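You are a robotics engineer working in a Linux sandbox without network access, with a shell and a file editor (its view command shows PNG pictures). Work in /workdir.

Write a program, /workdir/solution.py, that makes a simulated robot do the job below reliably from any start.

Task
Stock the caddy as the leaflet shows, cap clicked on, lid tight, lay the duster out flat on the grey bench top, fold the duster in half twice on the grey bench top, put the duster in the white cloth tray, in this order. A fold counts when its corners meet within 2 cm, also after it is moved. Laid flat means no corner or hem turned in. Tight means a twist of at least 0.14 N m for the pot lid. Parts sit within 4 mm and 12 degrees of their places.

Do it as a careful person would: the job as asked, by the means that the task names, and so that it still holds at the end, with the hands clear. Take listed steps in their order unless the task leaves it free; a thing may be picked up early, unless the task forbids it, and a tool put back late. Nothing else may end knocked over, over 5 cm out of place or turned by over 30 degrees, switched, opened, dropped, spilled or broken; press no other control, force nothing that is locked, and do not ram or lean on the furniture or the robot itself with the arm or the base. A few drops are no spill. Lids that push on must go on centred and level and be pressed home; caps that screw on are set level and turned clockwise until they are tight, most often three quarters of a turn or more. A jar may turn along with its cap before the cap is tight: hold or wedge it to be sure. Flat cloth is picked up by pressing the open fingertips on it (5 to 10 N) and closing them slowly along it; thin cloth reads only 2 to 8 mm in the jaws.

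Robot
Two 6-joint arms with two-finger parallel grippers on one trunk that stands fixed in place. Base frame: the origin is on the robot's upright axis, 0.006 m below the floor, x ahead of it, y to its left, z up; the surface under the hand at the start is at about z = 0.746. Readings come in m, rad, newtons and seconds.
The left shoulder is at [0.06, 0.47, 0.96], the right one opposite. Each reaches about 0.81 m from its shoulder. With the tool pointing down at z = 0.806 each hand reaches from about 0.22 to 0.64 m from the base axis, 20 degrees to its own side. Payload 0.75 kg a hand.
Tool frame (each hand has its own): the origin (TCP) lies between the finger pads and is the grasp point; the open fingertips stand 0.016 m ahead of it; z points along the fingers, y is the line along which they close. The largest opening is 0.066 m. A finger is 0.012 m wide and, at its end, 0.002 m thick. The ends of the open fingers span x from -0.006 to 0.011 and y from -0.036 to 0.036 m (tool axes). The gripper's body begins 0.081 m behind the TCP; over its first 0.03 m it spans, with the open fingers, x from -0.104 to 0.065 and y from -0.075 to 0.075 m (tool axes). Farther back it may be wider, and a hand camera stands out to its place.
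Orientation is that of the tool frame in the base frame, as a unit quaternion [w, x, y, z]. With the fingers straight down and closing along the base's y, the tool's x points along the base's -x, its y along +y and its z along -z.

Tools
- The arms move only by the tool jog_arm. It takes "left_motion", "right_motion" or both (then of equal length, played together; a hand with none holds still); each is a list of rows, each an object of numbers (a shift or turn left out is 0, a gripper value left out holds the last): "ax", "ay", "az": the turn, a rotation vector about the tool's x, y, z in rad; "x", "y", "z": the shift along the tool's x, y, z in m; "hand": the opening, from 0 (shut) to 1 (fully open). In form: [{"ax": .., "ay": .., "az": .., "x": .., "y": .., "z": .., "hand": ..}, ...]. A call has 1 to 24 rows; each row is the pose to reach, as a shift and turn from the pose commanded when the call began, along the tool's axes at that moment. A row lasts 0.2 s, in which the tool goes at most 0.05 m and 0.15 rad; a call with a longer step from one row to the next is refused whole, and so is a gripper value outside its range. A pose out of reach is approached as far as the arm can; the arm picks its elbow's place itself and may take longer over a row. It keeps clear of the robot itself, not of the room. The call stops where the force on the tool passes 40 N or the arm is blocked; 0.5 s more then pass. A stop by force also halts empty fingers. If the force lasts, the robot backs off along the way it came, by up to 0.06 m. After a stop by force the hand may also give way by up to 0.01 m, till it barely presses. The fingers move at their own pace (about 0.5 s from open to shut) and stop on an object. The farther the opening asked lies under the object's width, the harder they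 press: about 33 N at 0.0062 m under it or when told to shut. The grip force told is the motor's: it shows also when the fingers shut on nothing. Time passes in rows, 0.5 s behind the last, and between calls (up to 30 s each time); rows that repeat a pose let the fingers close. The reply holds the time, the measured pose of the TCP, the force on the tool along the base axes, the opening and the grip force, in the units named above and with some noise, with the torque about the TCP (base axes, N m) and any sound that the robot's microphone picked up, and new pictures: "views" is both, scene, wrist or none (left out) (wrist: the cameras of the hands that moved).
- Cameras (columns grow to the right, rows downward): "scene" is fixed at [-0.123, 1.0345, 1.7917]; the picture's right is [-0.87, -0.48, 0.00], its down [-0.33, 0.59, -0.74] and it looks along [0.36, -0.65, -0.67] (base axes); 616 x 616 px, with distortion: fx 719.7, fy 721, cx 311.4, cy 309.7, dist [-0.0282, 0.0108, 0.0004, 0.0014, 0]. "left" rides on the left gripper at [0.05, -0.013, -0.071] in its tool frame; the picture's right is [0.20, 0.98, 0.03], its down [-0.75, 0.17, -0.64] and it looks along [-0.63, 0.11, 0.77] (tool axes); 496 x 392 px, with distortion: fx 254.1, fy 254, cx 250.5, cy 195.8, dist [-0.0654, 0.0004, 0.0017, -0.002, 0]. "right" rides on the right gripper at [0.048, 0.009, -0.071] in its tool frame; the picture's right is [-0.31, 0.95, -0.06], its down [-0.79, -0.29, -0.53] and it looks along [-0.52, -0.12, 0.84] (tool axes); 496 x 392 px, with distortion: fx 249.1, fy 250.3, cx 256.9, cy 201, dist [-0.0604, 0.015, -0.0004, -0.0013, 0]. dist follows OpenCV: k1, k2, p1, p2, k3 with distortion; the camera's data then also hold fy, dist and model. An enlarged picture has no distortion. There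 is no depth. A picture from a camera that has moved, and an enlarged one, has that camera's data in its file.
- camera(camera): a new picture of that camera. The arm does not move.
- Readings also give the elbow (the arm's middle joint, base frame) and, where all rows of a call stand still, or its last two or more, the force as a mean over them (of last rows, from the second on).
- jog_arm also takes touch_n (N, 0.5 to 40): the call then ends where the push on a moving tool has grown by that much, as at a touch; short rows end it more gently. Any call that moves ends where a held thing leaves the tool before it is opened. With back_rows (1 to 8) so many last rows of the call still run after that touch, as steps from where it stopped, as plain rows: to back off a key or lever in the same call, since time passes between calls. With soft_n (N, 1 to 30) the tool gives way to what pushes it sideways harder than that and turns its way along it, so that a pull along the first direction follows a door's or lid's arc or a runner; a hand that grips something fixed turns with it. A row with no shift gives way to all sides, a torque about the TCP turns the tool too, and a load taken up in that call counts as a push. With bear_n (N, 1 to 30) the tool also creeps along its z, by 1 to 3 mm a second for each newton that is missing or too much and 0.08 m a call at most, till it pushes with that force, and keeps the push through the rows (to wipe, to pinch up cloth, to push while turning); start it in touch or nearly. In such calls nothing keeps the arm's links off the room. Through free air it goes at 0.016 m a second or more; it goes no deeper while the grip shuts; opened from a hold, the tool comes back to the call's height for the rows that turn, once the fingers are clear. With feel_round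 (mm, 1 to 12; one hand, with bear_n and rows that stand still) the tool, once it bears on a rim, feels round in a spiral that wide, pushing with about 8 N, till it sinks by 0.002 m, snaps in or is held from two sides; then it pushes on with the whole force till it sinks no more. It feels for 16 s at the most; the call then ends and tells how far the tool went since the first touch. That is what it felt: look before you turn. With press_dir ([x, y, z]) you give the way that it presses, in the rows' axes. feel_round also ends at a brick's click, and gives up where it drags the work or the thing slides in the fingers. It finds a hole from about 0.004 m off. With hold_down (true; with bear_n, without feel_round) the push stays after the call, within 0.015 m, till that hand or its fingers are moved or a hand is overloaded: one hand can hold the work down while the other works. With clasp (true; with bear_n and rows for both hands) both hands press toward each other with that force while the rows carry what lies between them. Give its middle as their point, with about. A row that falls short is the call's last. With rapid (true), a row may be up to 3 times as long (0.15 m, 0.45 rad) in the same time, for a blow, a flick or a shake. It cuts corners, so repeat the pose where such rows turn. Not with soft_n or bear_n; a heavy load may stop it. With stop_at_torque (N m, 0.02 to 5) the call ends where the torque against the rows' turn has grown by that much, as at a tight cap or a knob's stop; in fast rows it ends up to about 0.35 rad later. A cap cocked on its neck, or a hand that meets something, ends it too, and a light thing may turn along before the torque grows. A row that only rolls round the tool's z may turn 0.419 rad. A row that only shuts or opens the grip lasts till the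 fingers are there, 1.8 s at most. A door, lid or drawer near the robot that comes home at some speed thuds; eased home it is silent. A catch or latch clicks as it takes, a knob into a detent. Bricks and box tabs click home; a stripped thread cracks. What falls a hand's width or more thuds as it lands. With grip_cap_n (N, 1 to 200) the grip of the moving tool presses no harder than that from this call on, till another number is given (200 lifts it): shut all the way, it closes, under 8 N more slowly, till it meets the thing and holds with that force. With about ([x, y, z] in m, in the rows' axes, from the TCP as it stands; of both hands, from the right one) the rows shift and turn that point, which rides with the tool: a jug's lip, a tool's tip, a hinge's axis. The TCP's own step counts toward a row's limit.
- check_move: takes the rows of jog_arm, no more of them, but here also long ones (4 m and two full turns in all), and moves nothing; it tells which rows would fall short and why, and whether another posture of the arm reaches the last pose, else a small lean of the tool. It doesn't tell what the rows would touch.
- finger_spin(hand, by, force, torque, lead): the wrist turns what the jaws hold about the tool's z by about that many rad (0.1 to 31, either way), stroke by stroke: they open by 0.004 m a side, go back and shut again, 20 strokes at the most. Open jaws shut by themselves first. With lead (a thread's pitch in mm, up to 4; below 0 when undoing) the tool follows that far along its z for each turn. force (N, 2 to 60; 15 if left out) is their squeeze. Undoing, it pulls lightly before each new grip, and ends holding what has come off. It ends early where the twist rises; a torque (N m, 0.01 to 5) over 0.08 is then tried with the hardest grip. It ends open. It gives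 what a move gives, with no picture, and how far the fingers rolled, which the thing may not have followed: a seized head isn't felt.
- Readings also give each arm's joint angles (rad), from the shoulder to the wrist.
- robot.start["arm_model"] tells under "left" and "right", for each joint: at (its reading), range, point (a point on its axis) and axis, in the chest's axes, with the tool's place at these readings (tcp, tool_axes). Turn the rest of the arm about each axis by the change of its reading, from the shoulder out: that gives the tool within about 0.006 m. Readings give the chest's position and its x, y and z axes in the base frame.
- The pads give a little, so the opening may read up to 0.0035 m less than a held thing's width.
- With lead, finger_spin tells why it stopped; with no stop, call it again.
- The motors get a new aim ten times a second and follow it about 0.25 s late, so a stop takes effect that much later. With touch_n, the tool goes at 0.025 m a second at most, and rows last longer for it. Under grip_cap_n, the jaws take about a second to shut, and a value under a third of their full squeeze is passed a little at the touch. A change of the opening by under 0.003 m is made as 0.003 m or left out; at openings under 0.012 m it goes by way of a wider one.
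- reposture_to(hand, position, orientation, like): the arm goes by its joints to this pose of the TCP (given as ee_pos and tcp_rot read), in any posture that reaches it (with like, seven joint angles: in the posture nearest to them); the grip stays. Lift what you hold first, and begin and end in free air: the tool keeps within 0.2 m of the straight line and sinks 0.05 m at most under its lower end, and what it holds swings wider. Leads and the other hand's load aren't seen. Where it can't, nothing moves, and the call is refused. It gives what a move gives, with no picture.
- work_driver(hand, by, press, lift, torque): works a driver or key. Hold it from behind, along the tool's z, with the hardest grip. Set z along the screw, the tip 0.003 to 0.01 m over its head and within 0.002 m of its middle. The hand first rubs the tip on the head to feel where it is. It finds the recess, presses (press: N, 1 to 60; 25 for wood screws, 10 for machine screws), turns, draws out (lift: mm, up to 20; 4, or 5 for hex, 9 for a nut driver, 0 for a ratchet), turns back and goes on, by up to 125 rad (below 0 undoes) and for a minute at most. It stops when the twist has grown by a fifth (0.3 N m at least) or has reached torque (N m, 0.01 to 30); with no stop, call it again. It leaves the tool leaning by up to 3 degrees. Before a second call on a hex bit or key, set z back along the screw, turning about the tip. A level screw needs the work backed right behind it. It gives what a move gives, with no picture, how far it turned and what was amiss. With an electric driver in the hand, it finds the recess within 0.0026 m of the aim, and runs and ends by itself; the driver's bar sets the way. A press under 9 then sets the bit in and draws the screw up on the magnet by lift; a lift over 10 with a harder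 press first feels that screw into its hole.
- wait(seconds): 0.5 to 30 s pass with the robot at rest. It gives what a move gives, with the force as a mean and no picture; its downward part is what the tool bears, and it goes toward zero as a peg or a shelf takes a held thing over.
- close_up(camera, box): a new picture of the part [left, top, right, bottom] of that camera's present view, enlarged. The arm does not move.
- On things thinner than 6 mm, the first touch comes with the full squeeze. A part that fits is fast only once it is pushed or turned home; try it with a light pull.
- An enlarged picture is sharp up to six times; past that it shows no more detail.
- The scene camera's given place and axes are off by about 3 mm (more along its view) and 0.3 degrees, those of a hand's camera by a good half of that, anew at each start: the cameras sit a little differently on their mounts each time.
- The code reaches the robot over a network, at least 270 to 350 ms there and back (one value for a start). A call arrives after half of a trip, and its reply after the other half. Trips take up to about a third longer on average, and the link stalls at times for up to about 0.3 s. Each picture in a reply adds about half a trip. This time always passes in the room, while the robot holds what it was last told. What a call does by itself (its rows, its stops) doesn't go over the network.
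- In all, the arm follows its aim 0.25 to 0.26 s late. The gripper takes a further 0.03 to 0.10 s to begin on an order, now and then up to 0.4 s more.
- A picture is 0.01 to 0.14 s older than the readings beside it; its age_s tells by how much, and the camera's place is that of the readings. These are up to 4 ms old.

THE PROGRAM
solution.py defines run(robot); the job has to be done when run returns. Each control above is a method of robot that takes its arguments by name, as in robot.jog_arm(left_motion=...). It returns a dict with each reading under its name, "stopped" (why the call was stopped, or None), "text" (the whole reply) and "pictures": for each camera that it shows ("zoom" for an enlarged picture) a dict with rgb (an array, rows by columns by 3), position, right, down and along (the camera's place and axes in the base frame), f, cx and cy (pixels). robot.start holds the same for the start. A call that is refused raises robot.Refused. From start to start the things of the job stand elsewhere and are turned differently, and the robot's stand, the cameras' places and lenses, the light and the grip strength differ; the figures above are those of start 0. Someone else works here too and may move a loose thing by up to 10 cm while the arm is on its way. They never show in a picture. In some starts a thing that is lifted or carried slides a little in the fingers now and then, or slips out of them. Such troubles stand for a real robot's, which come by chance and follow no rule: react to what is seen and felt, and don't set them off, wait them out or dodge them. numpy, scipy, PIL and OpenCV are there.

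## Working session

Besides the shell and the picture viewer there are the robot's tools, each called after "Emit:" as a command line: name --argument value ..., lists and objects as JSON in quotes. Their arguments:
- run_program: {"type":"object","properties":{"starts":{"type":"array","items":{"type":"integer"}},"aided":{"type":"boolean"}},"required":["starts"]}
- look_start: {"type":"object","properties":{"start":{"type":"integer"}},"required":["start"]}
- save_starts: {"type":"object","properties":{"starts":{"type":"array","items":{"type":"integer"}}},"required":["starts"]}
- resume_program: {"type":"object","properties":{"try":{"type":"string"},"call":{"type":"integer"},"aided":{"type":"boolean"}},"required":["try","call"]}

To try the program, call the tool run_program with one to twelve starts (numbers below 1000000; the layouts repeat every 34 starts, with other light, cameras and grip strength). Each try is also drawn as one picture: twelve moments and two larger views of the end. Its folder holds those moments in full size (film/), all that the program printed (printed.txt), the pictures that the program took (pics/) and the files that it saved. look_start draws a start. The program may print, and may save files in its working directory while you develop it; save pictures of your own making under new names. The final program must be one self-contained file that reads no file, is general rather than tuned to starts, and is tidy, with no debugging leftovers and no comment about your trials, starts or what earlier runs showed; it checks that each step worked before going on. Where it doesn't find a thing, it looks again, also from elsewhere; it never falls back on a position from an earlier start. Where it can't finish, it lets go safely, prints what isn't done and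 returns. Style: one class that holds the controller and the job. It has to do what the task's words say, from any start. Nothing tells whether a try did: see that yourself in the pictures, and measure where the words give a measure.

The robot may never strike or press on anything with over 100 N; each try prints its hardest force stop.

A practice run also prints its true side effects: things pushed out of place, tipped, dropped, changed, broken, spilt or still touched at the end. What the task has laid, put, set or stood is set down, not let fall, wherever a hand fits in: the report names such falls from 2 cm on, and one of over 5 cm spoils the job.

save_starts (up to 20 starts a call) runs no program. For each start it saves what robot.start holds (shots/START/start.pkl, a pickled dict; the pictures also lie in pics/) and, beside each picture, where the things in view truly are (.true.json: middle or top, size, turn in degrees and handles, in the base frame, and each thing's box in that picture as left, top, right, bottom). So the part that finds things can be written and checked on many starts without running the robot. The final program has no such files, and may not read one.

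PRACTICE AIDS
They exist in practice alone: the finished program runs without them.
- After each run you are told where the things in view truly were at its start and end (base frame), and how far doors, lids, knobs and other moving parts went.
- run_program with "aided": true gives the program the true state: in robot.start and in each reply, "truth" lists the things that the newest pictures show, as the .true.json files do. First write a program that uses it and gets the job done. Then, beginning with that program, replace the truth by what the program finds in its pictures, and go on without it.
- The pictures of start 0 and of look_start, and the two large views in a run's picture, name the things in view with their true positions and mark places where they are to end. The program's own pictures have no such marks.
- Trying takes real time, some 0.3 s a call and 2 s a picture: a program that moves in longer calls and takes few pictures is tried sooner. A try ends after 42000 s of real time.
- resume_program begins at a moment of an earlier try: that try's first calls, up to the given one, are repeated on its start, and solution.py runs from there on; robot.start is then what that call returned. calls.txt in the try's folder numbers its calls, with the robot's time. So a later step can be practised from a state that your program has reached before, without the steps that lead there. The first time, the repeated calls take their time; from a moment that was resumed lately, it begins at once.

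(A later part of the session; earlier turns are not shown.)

```bash
cd /workdir && ls && wc -l src/*.py && cat tmp/r1.py
```

```text
build.py
dev
pics
py
runs
shots
solution.py
src
src_bak_059
src_bak_075
src_bak_082
src_bak_084
src_bak_087
src_bak_092
src_bak_093
src_bak_095
src_bak_095b
start0
tmp
   298 src/10_head.py
   450 src/20_vision.py
   193 src/30_control.py
   108 src/35_plan.py
   234 src/40_look.py
   187 src/50_find.py
   532 src/60_stock.py
   805 src/70_cloth.py
   116 src/90_job.py
  2923 total
MARKS=('seen',)
def holds(corners,angle,out=0.,height=0.,half=.136,slant=0.,tilts=(.8,1.0),inset=.025,depth=.018):
    H={};rise=0.002+height+0.002*angle+(half-inset)*(.85*np.sin(angle)+.15*np.sin(angle)**4)
    for hand,corner in corners.items():
        inward,upward=SENSE[hand]*EY,SENSE[hand]*UP;along=unit(inward+slant*EX)
        R=about_y(min(angle,.95*np.pi))@turn(tilts[int(angle>np.pi/2)]*np.cos(angle)*np.cross(UP,along))@np.column_stack([np.cross(upward,along),upward,along])
        H[hand]=corner@pose(R,(half-(half-inset)*np.cos(angle))*EX+(depth-out)*inward+rise*UP)
    return H
def experiment(j):
    v=next_variant()
    for at,gap in v['trials']:
        rim=j.see_duster();frame=j.frame_of(rim,j.site[:3,0]);box=rim_box(rim);along=frame[:3,0]
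        corners={h:pose(frame[:3,:3],box[(box@frame[:3,:3]@[1,SENSE[h],0]).argmin()]) for h in HANDS}
        st=j.pair_up({h:j.stances(h,carry(corners[h],[at,SENSE[h]*.014,0]),along) for h in HANDS})[1]
        aimed=j.take_aim(st,rim);corners={h:aimed[h]@inverse(st[h])@corners[h] for h in HANDS};st=aimed
        outward=dict.fromkeys(HANDS,-along)
        j.touch_down(j.raised(st,0,outward,OPENING/2),OPENING)
        j.stroke(st,np.r_[OPENING,OPENING,np.linspace(OPENING,gap,6),gap],v.get('force',4.5),outward)
        for h in HANDS: j.peek(h,'gathered',at,gap)
        j.sweep([j.raised(st,.06,outward,gap/2)],.015,touching=False)
        H=holds(corners,0);widths=np.r_[np.linspace(.032,0,6),0];upper={h:SENSE[h]*H[h][:3,1] for h in HANDS}
        def opened(out,ahead,height=0.): return {h:shifted(t,ahead*along+widths[0]/2*upper[h]) for h,t in holds(corners,0,out,height).items()}
        ahead=at-gap/2-.008-.025
        j.hover_over(opened(.05,ahead,.03),widths[0])
        j.sweep([opened(.04,ahead,.006)],.012,touching=False)
        for h in HANDS: j.peek(h,'before')
        j.press(j.sweep_rows([opened(.035,ahead),opened(.006,ahead)],.007),widths[0],1.5)
        for h in HANDS: j.peek(h,'in')
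        j.sweep([opened(0,0)],.008)
        j.stroke(H,widths,0.,upper)
        for h in HANDS: j.note('overhang',h,j.overhang(h,corners[h]),j.width(h),j.own(),j.tips(h)[:3,3]*1000)
        j.sweep([holds(corners,.3)],.012);j.snap('lifted',frame[:3,3],(.3,.38,.05));j.sweep([holds(corners,0,0,.003)],.012)
        j.stroke(holds(corners,0,0,.003),np.array([0,.014,.02,.02]),0.,upper)
        j.sweep([holds(corners,0,o,.008+.5*o) for o in (.03,.07)],.012,touching=False)
    j.see_duster()
```

```bash
cd /workdir && sed -n 1,420p src/70_cloth.py
```

```text
    # ------------------------------------------------------------ room for the duster

    def towed(self, name, shift):
        """Where the caddy comes to stand when it is towed by the can or the pot's lid; it swings in behind them."""
        hitch, caddy = self.seat(name)[:3, 3], self.place["caddy"]
        swerve = wrap(bearing(shift) - bearing(hitch - caddy[:3, 3])) * (1 - np.exp(-length(shift) / 0.14))
        return shifted(hinge(about_z(swerve), hitch) @ caddy, shift)

    def towing(self, name, shift):
        """How to tow the caddy by the can or the pot's lid: (tool pose, opening) or None."""
        hand, here, skip = self.stocker, self.place["caddy"], (name, SEATS[name][0])
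        holds = [self.best_hold(hand, (name, grip_of(TOW_AT[name], lean)), skip) for lean in LEANS]
        self.move_caddy(self.towed(name, shift))
        options = [(ease + later - 0.5 * np.arccos(-tool[2, 2]), tool, width) for ease, tool, width in filter(None, holds)
                   for later in [self.ease(hand, shifted(tool, shift), width, skip)] if later is not None
                   and joint_room(self.posture(hand, shifted(tool, shift + TOW_LAG * unit(shift)))) > -0.06
                   and np.abs(self.posture(hand, tool) - self.posture(hand, shifted(tool, shift))).max() < 1.3]
        self.move_caddy(here)
        return max(options, key=lambda option: option[0])[1:] if options else None

    def tow_caddy(self, name, shift, tool, width):
        hand, before = self.stocker, self.seat(name)[:3, 3]
        self.travel(hand, self.posture(hand, shifted(tool, 0.085 * UP)), width)
        self.track_caddy(self.look(hand, self.caddy_corners()))
        tool = shifted(tool, self.seat(name)[:3, 3] - before)
        self.approach(hand, tool, (0.01, 0.0))
        self.close_on(hand, name, self.seat(name))
        self.held[hand] = None
        self.lost["caddy"] = self.place["caddy"][:3, 3]
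        self.slide(hand, shifted(tool, shift + TOW_LAG * unit(shift)), 0.01, touching=True)
        self.note('towed', name, shift, (self.tool(hand) - shifted(tool, shift))[:3, 3] * 1000, self.force(hand))  #D
        self.move_caddy(self.towed(name, shift))
        self.slide(hand, self.tool(hand), touching=True)
        self.set_jaws(hand, width)
        self.slide(hand, shifted(self.tool(hand), 0.09 * UP))
        self.refind_caddy()
        del self.lost["caddy"]
        self.note('   now', self.place["caddy"][:3, 3], [(n, self.true(n)['centre'][2], self.true(n)['tilt'], self.true(n)['yaw']) for n in ('can', 'oil', 'cap', 'lid', 'pot', 'caddy') if self.true(n)])  #D

    def tows(self):
        """The tows that keep the caddy on the bench and clear of the other things: (part to hold, shift)."""
        for name, way in itertools.product(TOW_AT, np.arange(-5, 6) * 0.15):
            for far in np.arange(0.04, 0.33, 0.03):
                shift = far * np.sign(HOLES[SEATS[name][0]][0]) * heading(bearing(self.place["caddy"][:, 0]) + way)
                edge = even_ring(self.caddy_corners(self.towed(name, shift))[:4], 0.02)
                if self.bench_margin(edge).min() < 0.03 or any(distance_to(thing, self.place[thing], edge).min() < 0.03
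                                                               for thing in {"leaflet", "tray", "rest"} & set(self.place)):
                    break
                yield name, shift

    def choose_site(self, tows):
        """Choose where the duster is to lie flat; gives the tow that makes room for it there, or None."""
        shapes = DUSTER_SIZE, DUSTER_SIZE[[1, 0, 2]], 0.4 * DUSTER_SIZE
        ring = np.vstack([even_ring(box_corners(size)[:4], 0.0447) + 0.02 * (size[0] > size[1]) * EX for size in shapes])
        sites = np.array([pose(about_z(yaw), spot) for yaw in np.arange(-3, 4) * 0.1
                          for spot in level_grid(np.array([0.44, -0.02, self.level]), 0.15, 0.015).reshape(-1, 3)
                          if abs(spot[0] - 0.44) < 0.07])
        rims = ring @ sites[:, :3, :3].transpose(0, 2, 1) + sites[:, None, :3, 3]

        def room(name, frame, enough):
            gaps = distance_to(name, frame, rims.reshape(-1, 3) + 0.003 * UP).reshape(len(sites), -1)
            return -np.maximum(enough - gaps.min(1), 0) ** 2

        reach = np.max([length(flat(sites[:, :3, 3] + sites[:, :3, :3] @ [0.11, -0.145 * SENSE[hand], 0] - SHOULDER[hand]))
                        for hand in HANDS], 0)
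        merit = (sum(room(name, self.place[name], 0.07) for name in ("tray", "rest", "leaflet") if name in self.place)
                 - 2 * np.maximum(0.035 - self.bench_margin(rims).min(1), 0) ** 2 - 0.5 * np.maximum(reach - 0.58, 0) ** 2
                 - 3 * np.maximum(0.265 - rims[..., 0].min(1), 0) ** 2)
        options = []
        for name, shift in [("can", np.zeros(3)), *tows]:
            caddy = self.towed(name, shift)
            total = merit + 0.6 * room("caddy", caddy, 0.12)
            cost = 0.0006 * shift.any() + 0.003 * length(shift) + 0.001 * length(caddy[:3, 0] - self.place["caddy"][:3, 0])
            options.append((total.max() - cost, name, shift, sites[total.argmax()]))
        for score, name, shift, self.site in sorted(options, key=lambda option: -option[0]):
            self.note('site', score * 1e3, shift, self.site[:3, 3], bearing(self.site[:, 0]))  #D
            if not shift.any():
                return None
            towing = self.towing(name, shift)
            if towing:
                return name, shift, *towing

    def clear_site(self):
        """Choose where the duster is to be spread, and draw the caddy aside while it is in the way."""
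        self.park(self.caddy_corners())
        self.find_tray()
        if self.caddy_home is None:
            self.caddy_home = self.place["caddy"]
        for left in range(3, -1, -1):
            tow = self.choose_site(self.tows() if left else ())
            if not tow:
                return
            self.tow_caddy(*tow)

    def return_caddy(self):
        """Draw the caddy back to where it stood."""
        def astray(frame):
            return length(self.caddy_corners(frame) - self.caddy_corners(self.caddy_home)).mean()

        for _ in range(3):
            tows = sorted((tow for tow in self.tows() if astray(self.towed(*tow)) < astray(self.place["caddy"]) - 0.02),
                          key=lambda tow: astray(self.towed(*tow)))
            tow = next(((*tow, *towing) for tow in tows[:20] for towing in [self.towing(*tow)] if towing), None)
            if tow:
                self.tow_caddy(*tow)

    # ------------------------------------------------------------ handling cloth

    def cloth_chart(self, views, grid):
        """For places on the bench: 1 where the duster shows, -1 where a view shows bare ground, else 0."""
        cloth, bare = 0.0, 0.0
        for view in views:
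            share, (_, saturation, value) = tint(view, "cloth").copy(), cv2.split(view["hsv"])
            for name in {"rest", "oil", "rod", "brush"} & set(self.place):
                hull = cv2.convexHull(project(view, self.extent(name, margin=0.004)).clip(-9999, 9999).astype(np.int32))
                cv2.fillConvexPoly(share, hull * (np.abs(hull).max() < 9999), 0)
            pixels, printed = project(view, grid), self.on_leaflet(view, grid.reshape(-1, 3)).reshape(grid.shape[:-1])
            cloth = np.maximum(cloth, sample(share, pixels) * ~printed)
            bare = np.maximum(bare, sample(cv2.erode(ramp(value, 0.64, 0.76) * ramp(saturation, 0.28, 0.18), np.ones((3, 3))), pixels))
        return cloth * (1 - bare) - bare

    def see_duster(self):
        """The duster's rim on the bench, as both hands' cameras see it from above; each sees what the other's fingers hide."""
        for half in (0.3, 0.45, 0.45, 0.3):
            centre, goals = flat(self.place["duster"][:3, 3]) + self.level * UP, {}
            for hand, aside in zip(HANDS, centre + [(-0.135, 0.1, 0.0), (0.015, -0.1, 0.0)]):
                q = self.outlook(hand, aside, 0.4, SENSE[hand] * np.pi / 2 - bearing(aside - SHOULDER[hand]))
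                goals[hand] = self.resting_posture(hand) if q is None else q
            self.go(goals, dict.fromkeys(HANDS, OPENING))
            views, grid = [self.look(hand) for hand in HANDS], level_grid(centre, half, 0.0015)
            rim = rim_of(np.maximum(self.cloth_chart(views, grid + 0.002 * UP), 0), grid)
            if rim is not None:
                self.place["duster"] = pose(self.place["duster"][:3, :3], (rim.min(0) + rim.max(0)) / 2)
                if length(self.place["duster"][:3, 3] - centre) < 0.08:
                    self.cloth_note(views, rim)  #D
                    return rim
        raise RuntimeError("the duster was not found")

    def tips(self, hand):
        """The pose of the fingertips."""
        return self.tool(hand) @ pose(np.eye(3), TIPS)

    def next_posture(self, hand, tips, last):
        """The posture a step from the last that has the fingertips at a pose, turned from it as little as the joints allow."""
        def misfit(q):
            return six_of(inverse(tips) @ self.tool(hand, q) @ pose(np.eye(3), TIPS)) * np.repeat([1.0, 100.0], 3)

        q, last = self.posture(hand, tips @ pose(np.eye(3), -TIPS)), np.clip(last, *SWEEP_RANGE)
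        low, high = np.clip([last - 0.3, last + 0.3], *SWEEP_RANGE)
        return q if ((low < q) & (q < high)).all() else least_squares(misfit, last, bounds=(low, high), ftol=1e-4).x

    def joint_rows(self, rows):
        """The joint paths that take the fingertips through rows of stances."""
        paths = {hand: [] for hand in rows[0]}
        for stances, (hand, path) in itertools.product(rows, paths.items()):
            path.append(self.next_posture(hand, stances[hand], [self.q[hand], *path][-1]))
        return paths

    def sweep_rows(self, stops, step):
        """The stances, row by row, that take the fingertips of one or both hands in step through some poses."""
        stops = [{hand: self.tips(hand) for hand in stops[0]}, *stops]
        moves = np.array([[six_of(inverse(a[hand]) @ b[hand]) for hand in a] for a, b in zip(stops, stops[1:])])
        rows = np.r_[0, np.cumsum(np.maximum(length(moves[..., :3]) / 0.12, length(moves[..., 3:]) / step).max(1) + 1e-6)]
        parts = np.interp(self.eased(rows[-1]) * rows[-1], rows, range(len(rows)))
        return [{hand: between(stops[i][hand], stops[i + 1][hand], part - i) for hand in stops[0]}
                for part in parts for i in [min(int(part), len(moves) - 1)]]

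    def sweep(self, stops, step=0.02, widths=None, touching=True):
        self.follow(self.joint_rows(self.sweep_rows(stops, step)), widths, touching)

    def stances(self, hand, spot, ways, moves=()):
        """Poses of fingertips that stand level round a spot, close along one of some ways and can make some moves.

        Gives (merit, the pose and those that it moves to), the best first.
        """
        options = []
        for way, flip, lean in itertools.product(np.atleast_2d(ways), (-1, 1), np.arange(-6, 7) * 0.14):
            path = [move @ pose(pointing_down(bearing(way) + flip * np.pi / 2, lean), spot) for move in (np.eye(4), *moves)]
            tools = [tips @ pose(np.eye(3), -TIPS) for tips in path]
            eases = list(itertools.takewhile(lambda ease: ease is not None, (self.ease(hand, tool, 0.05, ()) for tool in tools)))
            if len(eases) == len(tools) and np.abs(np.diff([self.posture(hand, tool) for tool in tools], axis=0)).max(initial=0) < 2.6:
                options.append((np.mean(eases) - 0.6 * abs(lean) - 0.3 * SENSE[hand] * path[0][1, 0], path))
        return sorted(options, key=lambda option: -option[0])

    def postures(self, stances):
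        return {hand: self.posture(hand, tips @ pose(np.eye(3), -TIPS)) for hand, tips in stances.items()}

    def pair_up(self, options):
        """The best stances of both hands that keep them apart: (merit, poses) or None."""
        for pair in sorted(itertools.product(*options.values()), key=lambda pair: -pair[0][0] - pair[1][0])[:400]:
            stops = [dict(zip(options, stop)) for stop in zip(pair[0][1], pair[1][1])]
            if all(self.hand_gap(self.postures(stop)) > 0.025 for stop in stops):
                return pair[0][0] + pair[1][0], stops[0]
        return None

    def press(self, rows, widths, force):
        """Take the fingertips through rows of stances and openings while they bear on the bench."""
        aims = {hand: self.lead(hand, path) + [self.strain(hand, q, force * ramp(i, -1, 1)) for i, q in enumerate(path)]
                for hand, path in self.joint_rows(rows).items()}
        self.play(aims, dict.fromkeys(aims, widths))

    def stroke(self, stances, widths, force, outward=None):
        """Move the fingertips along the cloth: both alike, or the outward one while the other stays."""
        self.press([self.raised(stances, 0.0, outward, width / 2) for width in widths], widths, force)

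    def holds_cloth(self, hand):
        return 0.0008 < self.width(hand) < 0.02

    def check_hold(self, hands):
        if not all(map(self.holds_cloth, hands)):
            raise RuntimeError("the duster slipped out of the fingers")

    @staticmethod
    def raised(stances, height, moves=None, part=1.0):
        return {hand: shifted(tips, height * UP + part * (moves or {}).get(hand, 0.0)) for hand, tips in stances.items()}

    def hover_over(self, stances, width, beside=False):
        """Go to some poses of the fingertips; a hand that goes alone sends the other away, unless it is to work beside it."""
        goals = {hand: self.posture(hand, self.within_reach(hand, tips[:3, :3], tips[:3, 3])) for hand, tips in stances.items()}
        if len(goals) == 1 and not beside:
            return self.travel(*goals.popitem(), width)
        self.go(goals, dict.fromkeys(goals, width))

    def take_aim(self, stances, rim):
        """Come over some stances and correct them by how each hand's own camera sees the duster's rim."""
        self.hover_over(self.raised(stances, 0.03, {hand: tips[:3, 2] for hand, tips in stances.items()}, -0.1), OPENING)
        edges, aimed = [(rim[::2] + 0.002 * UP, unit(np.roll(rim, -3, 0) - np.roll(rim, 3, 0))[::2], "cloth")], {}
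        for hand, tips in stances.items():
            view = self.look(hand)
            frame = fit_pose([view], lambda eye: edges, np.eye(4), [0, 0, 0, 0.004, 0.004, 0], (0.016, 0.012, 0.008))[0]
            grid = level_grid(tips[:3, 3], 0.012, 0.003)
            self.note('aim', hand, frame[:2, 3] * 1000, sample(tint(view, "cloth"), project(view, grid)).mean()); self.draw(view, lambda eye: edges, frame, 'aim')  #D
            if sample(tint(view, "cloth"), project(view, grid)).mean() < 0.3:
                raise RuntimeError("the duster is not where it was")
            aimed[hand] = frame @ tips
        return aimed

    def touch_down(self, stances, width, height=0.016):
        self.sweep([self.raised(stances, height)], 0.025, dict.fromkeys(stances, width), False)
        self.sweep([self.raised(stances, 0.002)], 0.008)

    def gather(self, stances, width, force, outward=None):
        """Shut the fingertips along the cloth: from both sides, or from outward to a finger that stays."""
        widths = np.r_[width, np.linspace(width, 0, 8)]
        self.stroke(stances, widths, force, outward)
        if max(map(self.width, stances)) > 0.012:
            self.press([stances] * 2, 0.0, force)
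        self.press([self.raised(stances, 0.004)] * 2, 0.0, 0.0)
        for hand in stances: self.note('pinch', hand, width, force, self.width(hand), self.force(hand), (self.tips(hand) - stances[hand])[:3, 3] * 1000, stances[hand][:2, 3] * 1000, 'lean', np.arccos(-stances[hand][2, 2]))  #D

    def pinch(self, stances, width, force, outward):
        """Take hold of flat cloth; a hand that stays empty tries again, wider and harder."""
        empty = stances
        for more, tilt in ((0.0, 0.0), (2.0, 0.035), (4.0, -0.07)):
            empty = {hand: tips @ pose(turn(tilt * EX), 0) for hand, tips in empty.items()}
            self.touch_down(self.raised(empty, 0.0, outward, width / 2), width)
            self.gather(empty, width, force + more, outward)
            empty = {hand: tips for hand, tips in empty.items() if not self.holds_cloth(hand)}
            if not empty:
                break
            self.stroke(empty, np.linspace(0, width, 5), 2.0, outward)
            width = min(width + 0.006, OPENING)
        self.check_hold(stances)

    def rub(self, stances, frame, goal, width, force):
        """Draw and turn the fingertips, and the cloth under them, along the bench as a frame goes to a goal."""
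        step = six_of(inverse(frame) @ goal)
        parts = np.r_[0, 0, self.eased(max(length(step[3:]) / 0.014, length(step[:3]) / 0.09))]
        self.touch_down(stances, width)
        self.press([{hand: between(frame, goal, part) @ inverse(frame) @ tips for hand, tips in stances.items()}
                    for part in parts], width, force)
        self.sweep([self.raised({hand: self.tips(hand) for hand in stances}, 0.07)], touching=False)

    # ------------------------------------------------------------ spreading

    def site_corner(self, hand, side, inset=0.0):
        """A corner of the site: side is -1 for the near edge and 1 for the far one."""
        return carry(self.site, (DUSTER_SIZE / 2 - inset) * [side, -SENSE[hand], 0])

    def loose_side(self):
        """The side of the site where the duster has been stretched least."""
        return -self.hem[2] if self.hem else -1

    def draw_corner(self, rim, jobs, pinned=False):
        """Of some jobs, each a point of the rim and a goal, do the longest: slide that corner of the duster there.

        If it is to be pinned, the other hand holds its far end down meanwhile.
        """
        options = []
        for (index, goal), hand in itertools.product(jobs, HANDS):
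            inward = unit(rim[index - 15] + rim[(index + 15) % len(rim)] - 2 * rim[index])
            spot = rim[index] + 0.014 * inward
            options += [(merit + 10 * length(goal - spot) - 0.5 * abs(path[0][:3, 1] @ inward), hand, path[0], goal - spot)
                        for merit, path in self.stances(hand, spot, ANY_WAY, [pose(np.eye(3), part * (goal - spot)) for part in (0.5, 1.0)])
                        if not pinned or SENSE[hand] * (spot - rim.mean(0))[1] < 0]
        if not options:
            raise RuntimeError("the duster is out of reach")
        _, hand, tips, move = max(options, key=lambda option: option[0])
        self.note('PULL', hand, tips[:2, 3], move[:2], pinned)  #D
        self.pulls += 1
        self.take_aim({hand: tips}, rim)
        self.place["duster"] = shifted(self.place["duster"], move / 2)
        end = rim[(rim @ move).argmin()]
        pair = pinned and self.pair_up({hand: [(0.0, [tips])], OTHER[hand]: self.stances(
            OTHER[hand], end + 0.02 * unit(rim.mean(0) - end), ANY_WAY)})
        if pair:
            pin = {OTHER[hand]: pair[1][OTHER[hand]]}
            self.hover_over(self.raised(pair[1], 0.07), 0.012)
            self.touch_down(pair[1], 0.012)
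            self.press([pin] * 3, 0.012, 7.0)
        self.rub({hand: tips}, tips, shifted(tips, move), 0.012, 3.0)
        if pair:
            self.sweep([self.raised(pin, 0.07)], touching=False)

    def pull_out(self, rim):
        """Draw an end of a heap's loose side toward its corner of the site, and farther if the heap has not opened."""
        inset = 0.035 - 0.02 * np.clip(self.pulls - 1, 0, 2) * EY
        side = self.loose_side() * (-1) ** (self.pulls // 4)
        self.draw_corner(rim, [((rim @ self.site[:3, :3] @ [side, -0.6 * SENSE[hand], 0]).argmax(), self.site_corner(hand, side, inset))
                               for hand in HANDS], self.pulls > 2 and ring_area(rim) < 0.6 * DUSTER_AREA)

    @staticmethod
    def corner_hold(hand, tips, outward, way, hanging, twist=0.0):
        """The orientation of a hand that has pinched a corner along its diagonal, as the duster lies (0) or hangs (1).

        The hem leads along a way.  A twist above zero tightens the hem, one below zero the duster's side.
        """
        aside = -SENSE[hand] * np.sign(way[0]) * np.cross(UP, way)
        diagonal = unit((1 - twist) * way + (1 + twist) * aside)
        return (turn((hanging * np.pi / 2 + max(twist, 0.0)) * np.cross(way, UP))
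                @ turn(hanging * np.pi / 2 * np.cross(UP, diagonal)) @ swing(outward, diagonal) @ tips[:3, :3])

    def hems(self, rim, widths):
        """Pairs of corners that may end a hem of one of some widths, the likeliest first.

        A heap is best taken by its near side, and a duster that has been spread by its best hem, if it can be
        the one that hung lowest.  The more pulls have been in vain, the less is asked of a pair, and chance
        keeps a vain choice from lasting.
        """
        options, spread = [], 1.0 if self.hangs else ramp(ring_area(rim) / DUSTER_AREA, 0.62, 0.8)
        vain = max(self.pulls - (1 if self.hangs else 3), 0) * (len(widths) > 1)
        for first, second in itertools.permutations(rim_corners(rim), 2):
            apart, inward = length(second[0] - first[0]), unit(np.cross(UP, second[0] - first[0]))
            ahead = inward @ self.site[:3, 0]
            beyond = -((rim - first[0]) @ inward).min()
            bent = length(np.linspace(first[0], second[0], 20)[:, None] - rim).min(1).mean()
            as_hem = (first[3] + second[3] + 1.5 * np.exp(-((apart + 0.005 - widths) / 0.022) ** 2).max() - 60 * bent
                      - 0.25 * ahead * self.loose_side() + 0.3 * (1 if apart > 0.31 else min(ahead, 0))
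                      + self.random.normal(0, min(0.08 * self.hangs, 0.6) * (len(widths) > 1)))
            score = spread * as_hem + (1 - spread) * (2 * ahead + 1.5 * ramp(apart, 0.22, 0.27) - 1) - 25 * beyond
            if (widths.min() - 0.045 - 0.03 * min(vain, 2) < apart < 0.37 + 0.05 * vain and beyond < 0.06 + 0.02 * vain
                    and score > 0.9 - 0.2 * self.pulls - vain):
                options.append((score, first, second))
                self.note('hem', score, first[0][:2], first[3], second[0][:2], second[3])  #D
        return [option[1:] for option in sorted(options, key=lambda option: -option[0])]

    def hem_grips(self, rim, first, second):
        """How to take a hem by its corners: stances, the ways to the tips and the side of the site for it; or None."""
        inward, options, outward = unit(np.cross(UP, second[0] - first[0])), {}, {}
        side, apart = 1 if inward @ self.site[:3, 0] < -0.5 else -1, length(first[0] - second[0])
        for hand, (tip, hem, flank, square) in zip(HANDS[::-side], [(first[0], first[2], first[1], first[3]), second]):
            if square < 0.4:
                hem, flank = unit(first[0] + second[0] - 2 * tip), inward
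            spots = tip + 0.02 * hem + 0.016 * flank + np.outer(np.arange(0, 0.02, 0.002), hem + flank)
            outward[hand] = -unit(hem + flank)
            spot = spots[np.minimum(ring_depth(rim, spots), 0.012).argmax()] - 0.027 * outward[hand]
            goal = carry(self.hem_line(side, DUSTER_SIZE[int(apart < 0.31)]), [-0.015 * side, -SENSE[hand] * (apart / 2 - 0.03), 0])
            options[hand] = self.stances(hand, spot, outward[hand], [pose(np.eye(3), 0.027 * outward[hand])] + [
                shifted(hinge(self.corner_hold(hand, np.eye(4), outward[hand], side * self.site[:3, 0], hanging), spot),
                        goal - spot + hanging * 0.2 * (UP - side * self.site[:3, 0])) for hanging in (1, 0)])
        pair = self.pair_up(options)
        self.note('grips', side, first[0][:2], second[0][:2], [len(s) for s in options.values()], bool(pair))  #D
        return pair and (pair[1], outward, side)

    def reach_hem(self, rim, widths):
        """How to take the best hem in reach; or None, after a pull that brings one into reach or into sight."""
        hems = self.hems(rim, widths)[:3]
        for corners in hems:
            grips = self.hem_grips(rim, *corners)
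            if grips:
                return grips
        for near, far in (sorted((corner[0] for corner in corners), key=lambda tip: tip[0]) for corners in hems):
            if far[0] - near[0] > 0.15 and self.pulls < 2:
                return self.draw_corner(rim, [(length(rim - near).argmin(), near + 0.075 * unit((rim.mean(0) - near) * EY))])
        return self.pull_out(rim)

    def span(self):
        return length(self.tips("left")[:3, 3] - self.tips("right")[:3, 3])

    def hem_poses(self, line, span, back, height, hanging, twist=0.0):
        """The poses of fingertips that hold a hem so far back from a frame's y axis, where it is to lie, and so high."""
        poses, (stances, outward, side) = {}, self.hem
        for hand in HANDS:
            spot = carry(line, [-side * (HEM_INSET + back), -SENSE[hand] * span / 2, height])
            for part in np.linspace(hanging, 0, 8):
                poses[hand] = pose(self.corner_hold(hand, stances[hand], outward[hand], side * line[:3, 0], part, twist), spot)
                q = self.posture(hand, self.within_reach(hand, poses[hand][:3, :3], spot))
                if (self.clearance(hand, q, 0.0, ("duster", "bench")) > 0.012
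                        and carry(self.tool(hand, q), hand_points(0.0))[:, 2].min() > self.level + min(0.015, height - 0.01)):
                    break
            if part < hanging: self.note('   less hanging', hand, back, height, hanging, part)  #D
        return poses

    def hem_line(self, side, depth=DUSTER_SIZE[0]):
        """Where on a side of the site the held hem is to lie when so much cloth hangs from it."""
        spare = (depth - DUSTER_SIZE[0]) / 2
        return self.site @ pose(np.eye(3), [side * (DUSTER_SIZE[0] + spare - 0.024) / 2 - 0.012 + (side > 0) * 1.2 * spare,
                                            np.clip(-self.site[1, 3], -abs(spare), abs(spare)), 0])

    def hang(self, rim, stances, outward, side):
        """Lift the duster by two corners and stretch the hem between them; gives the span of the hands."""
        self.hem = stances, outward, side
        self.pinch(self.take_aim(stances, rim), 0.036, 4.5, {hand: 1.5 * way for hand, way in outward.items()})
        self.snap('pinched', self.place["duster"][:3, 3], (0.3, 0.36, 0.02))  #D
        span, widest = np.clip(self.span() - 0.015, 0.18, 0.27), max(self.span() - 0.01, 0.31)
        reached, line = 0.0, self.hem_line(side)
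        self.place["duster"] = self.site
        lifted, aloft = self.raised(stances, 0.08), self.hem_poses(line, span, 0.16, 0.36, 1, -0.15)
        midway = {hand: pose(between(lifted[hand], aloft[hand], 0.6)[:3, :3], (lifted[hand] + aloft[hand])[:3, 3] / 2) for hand in HANDS}
```

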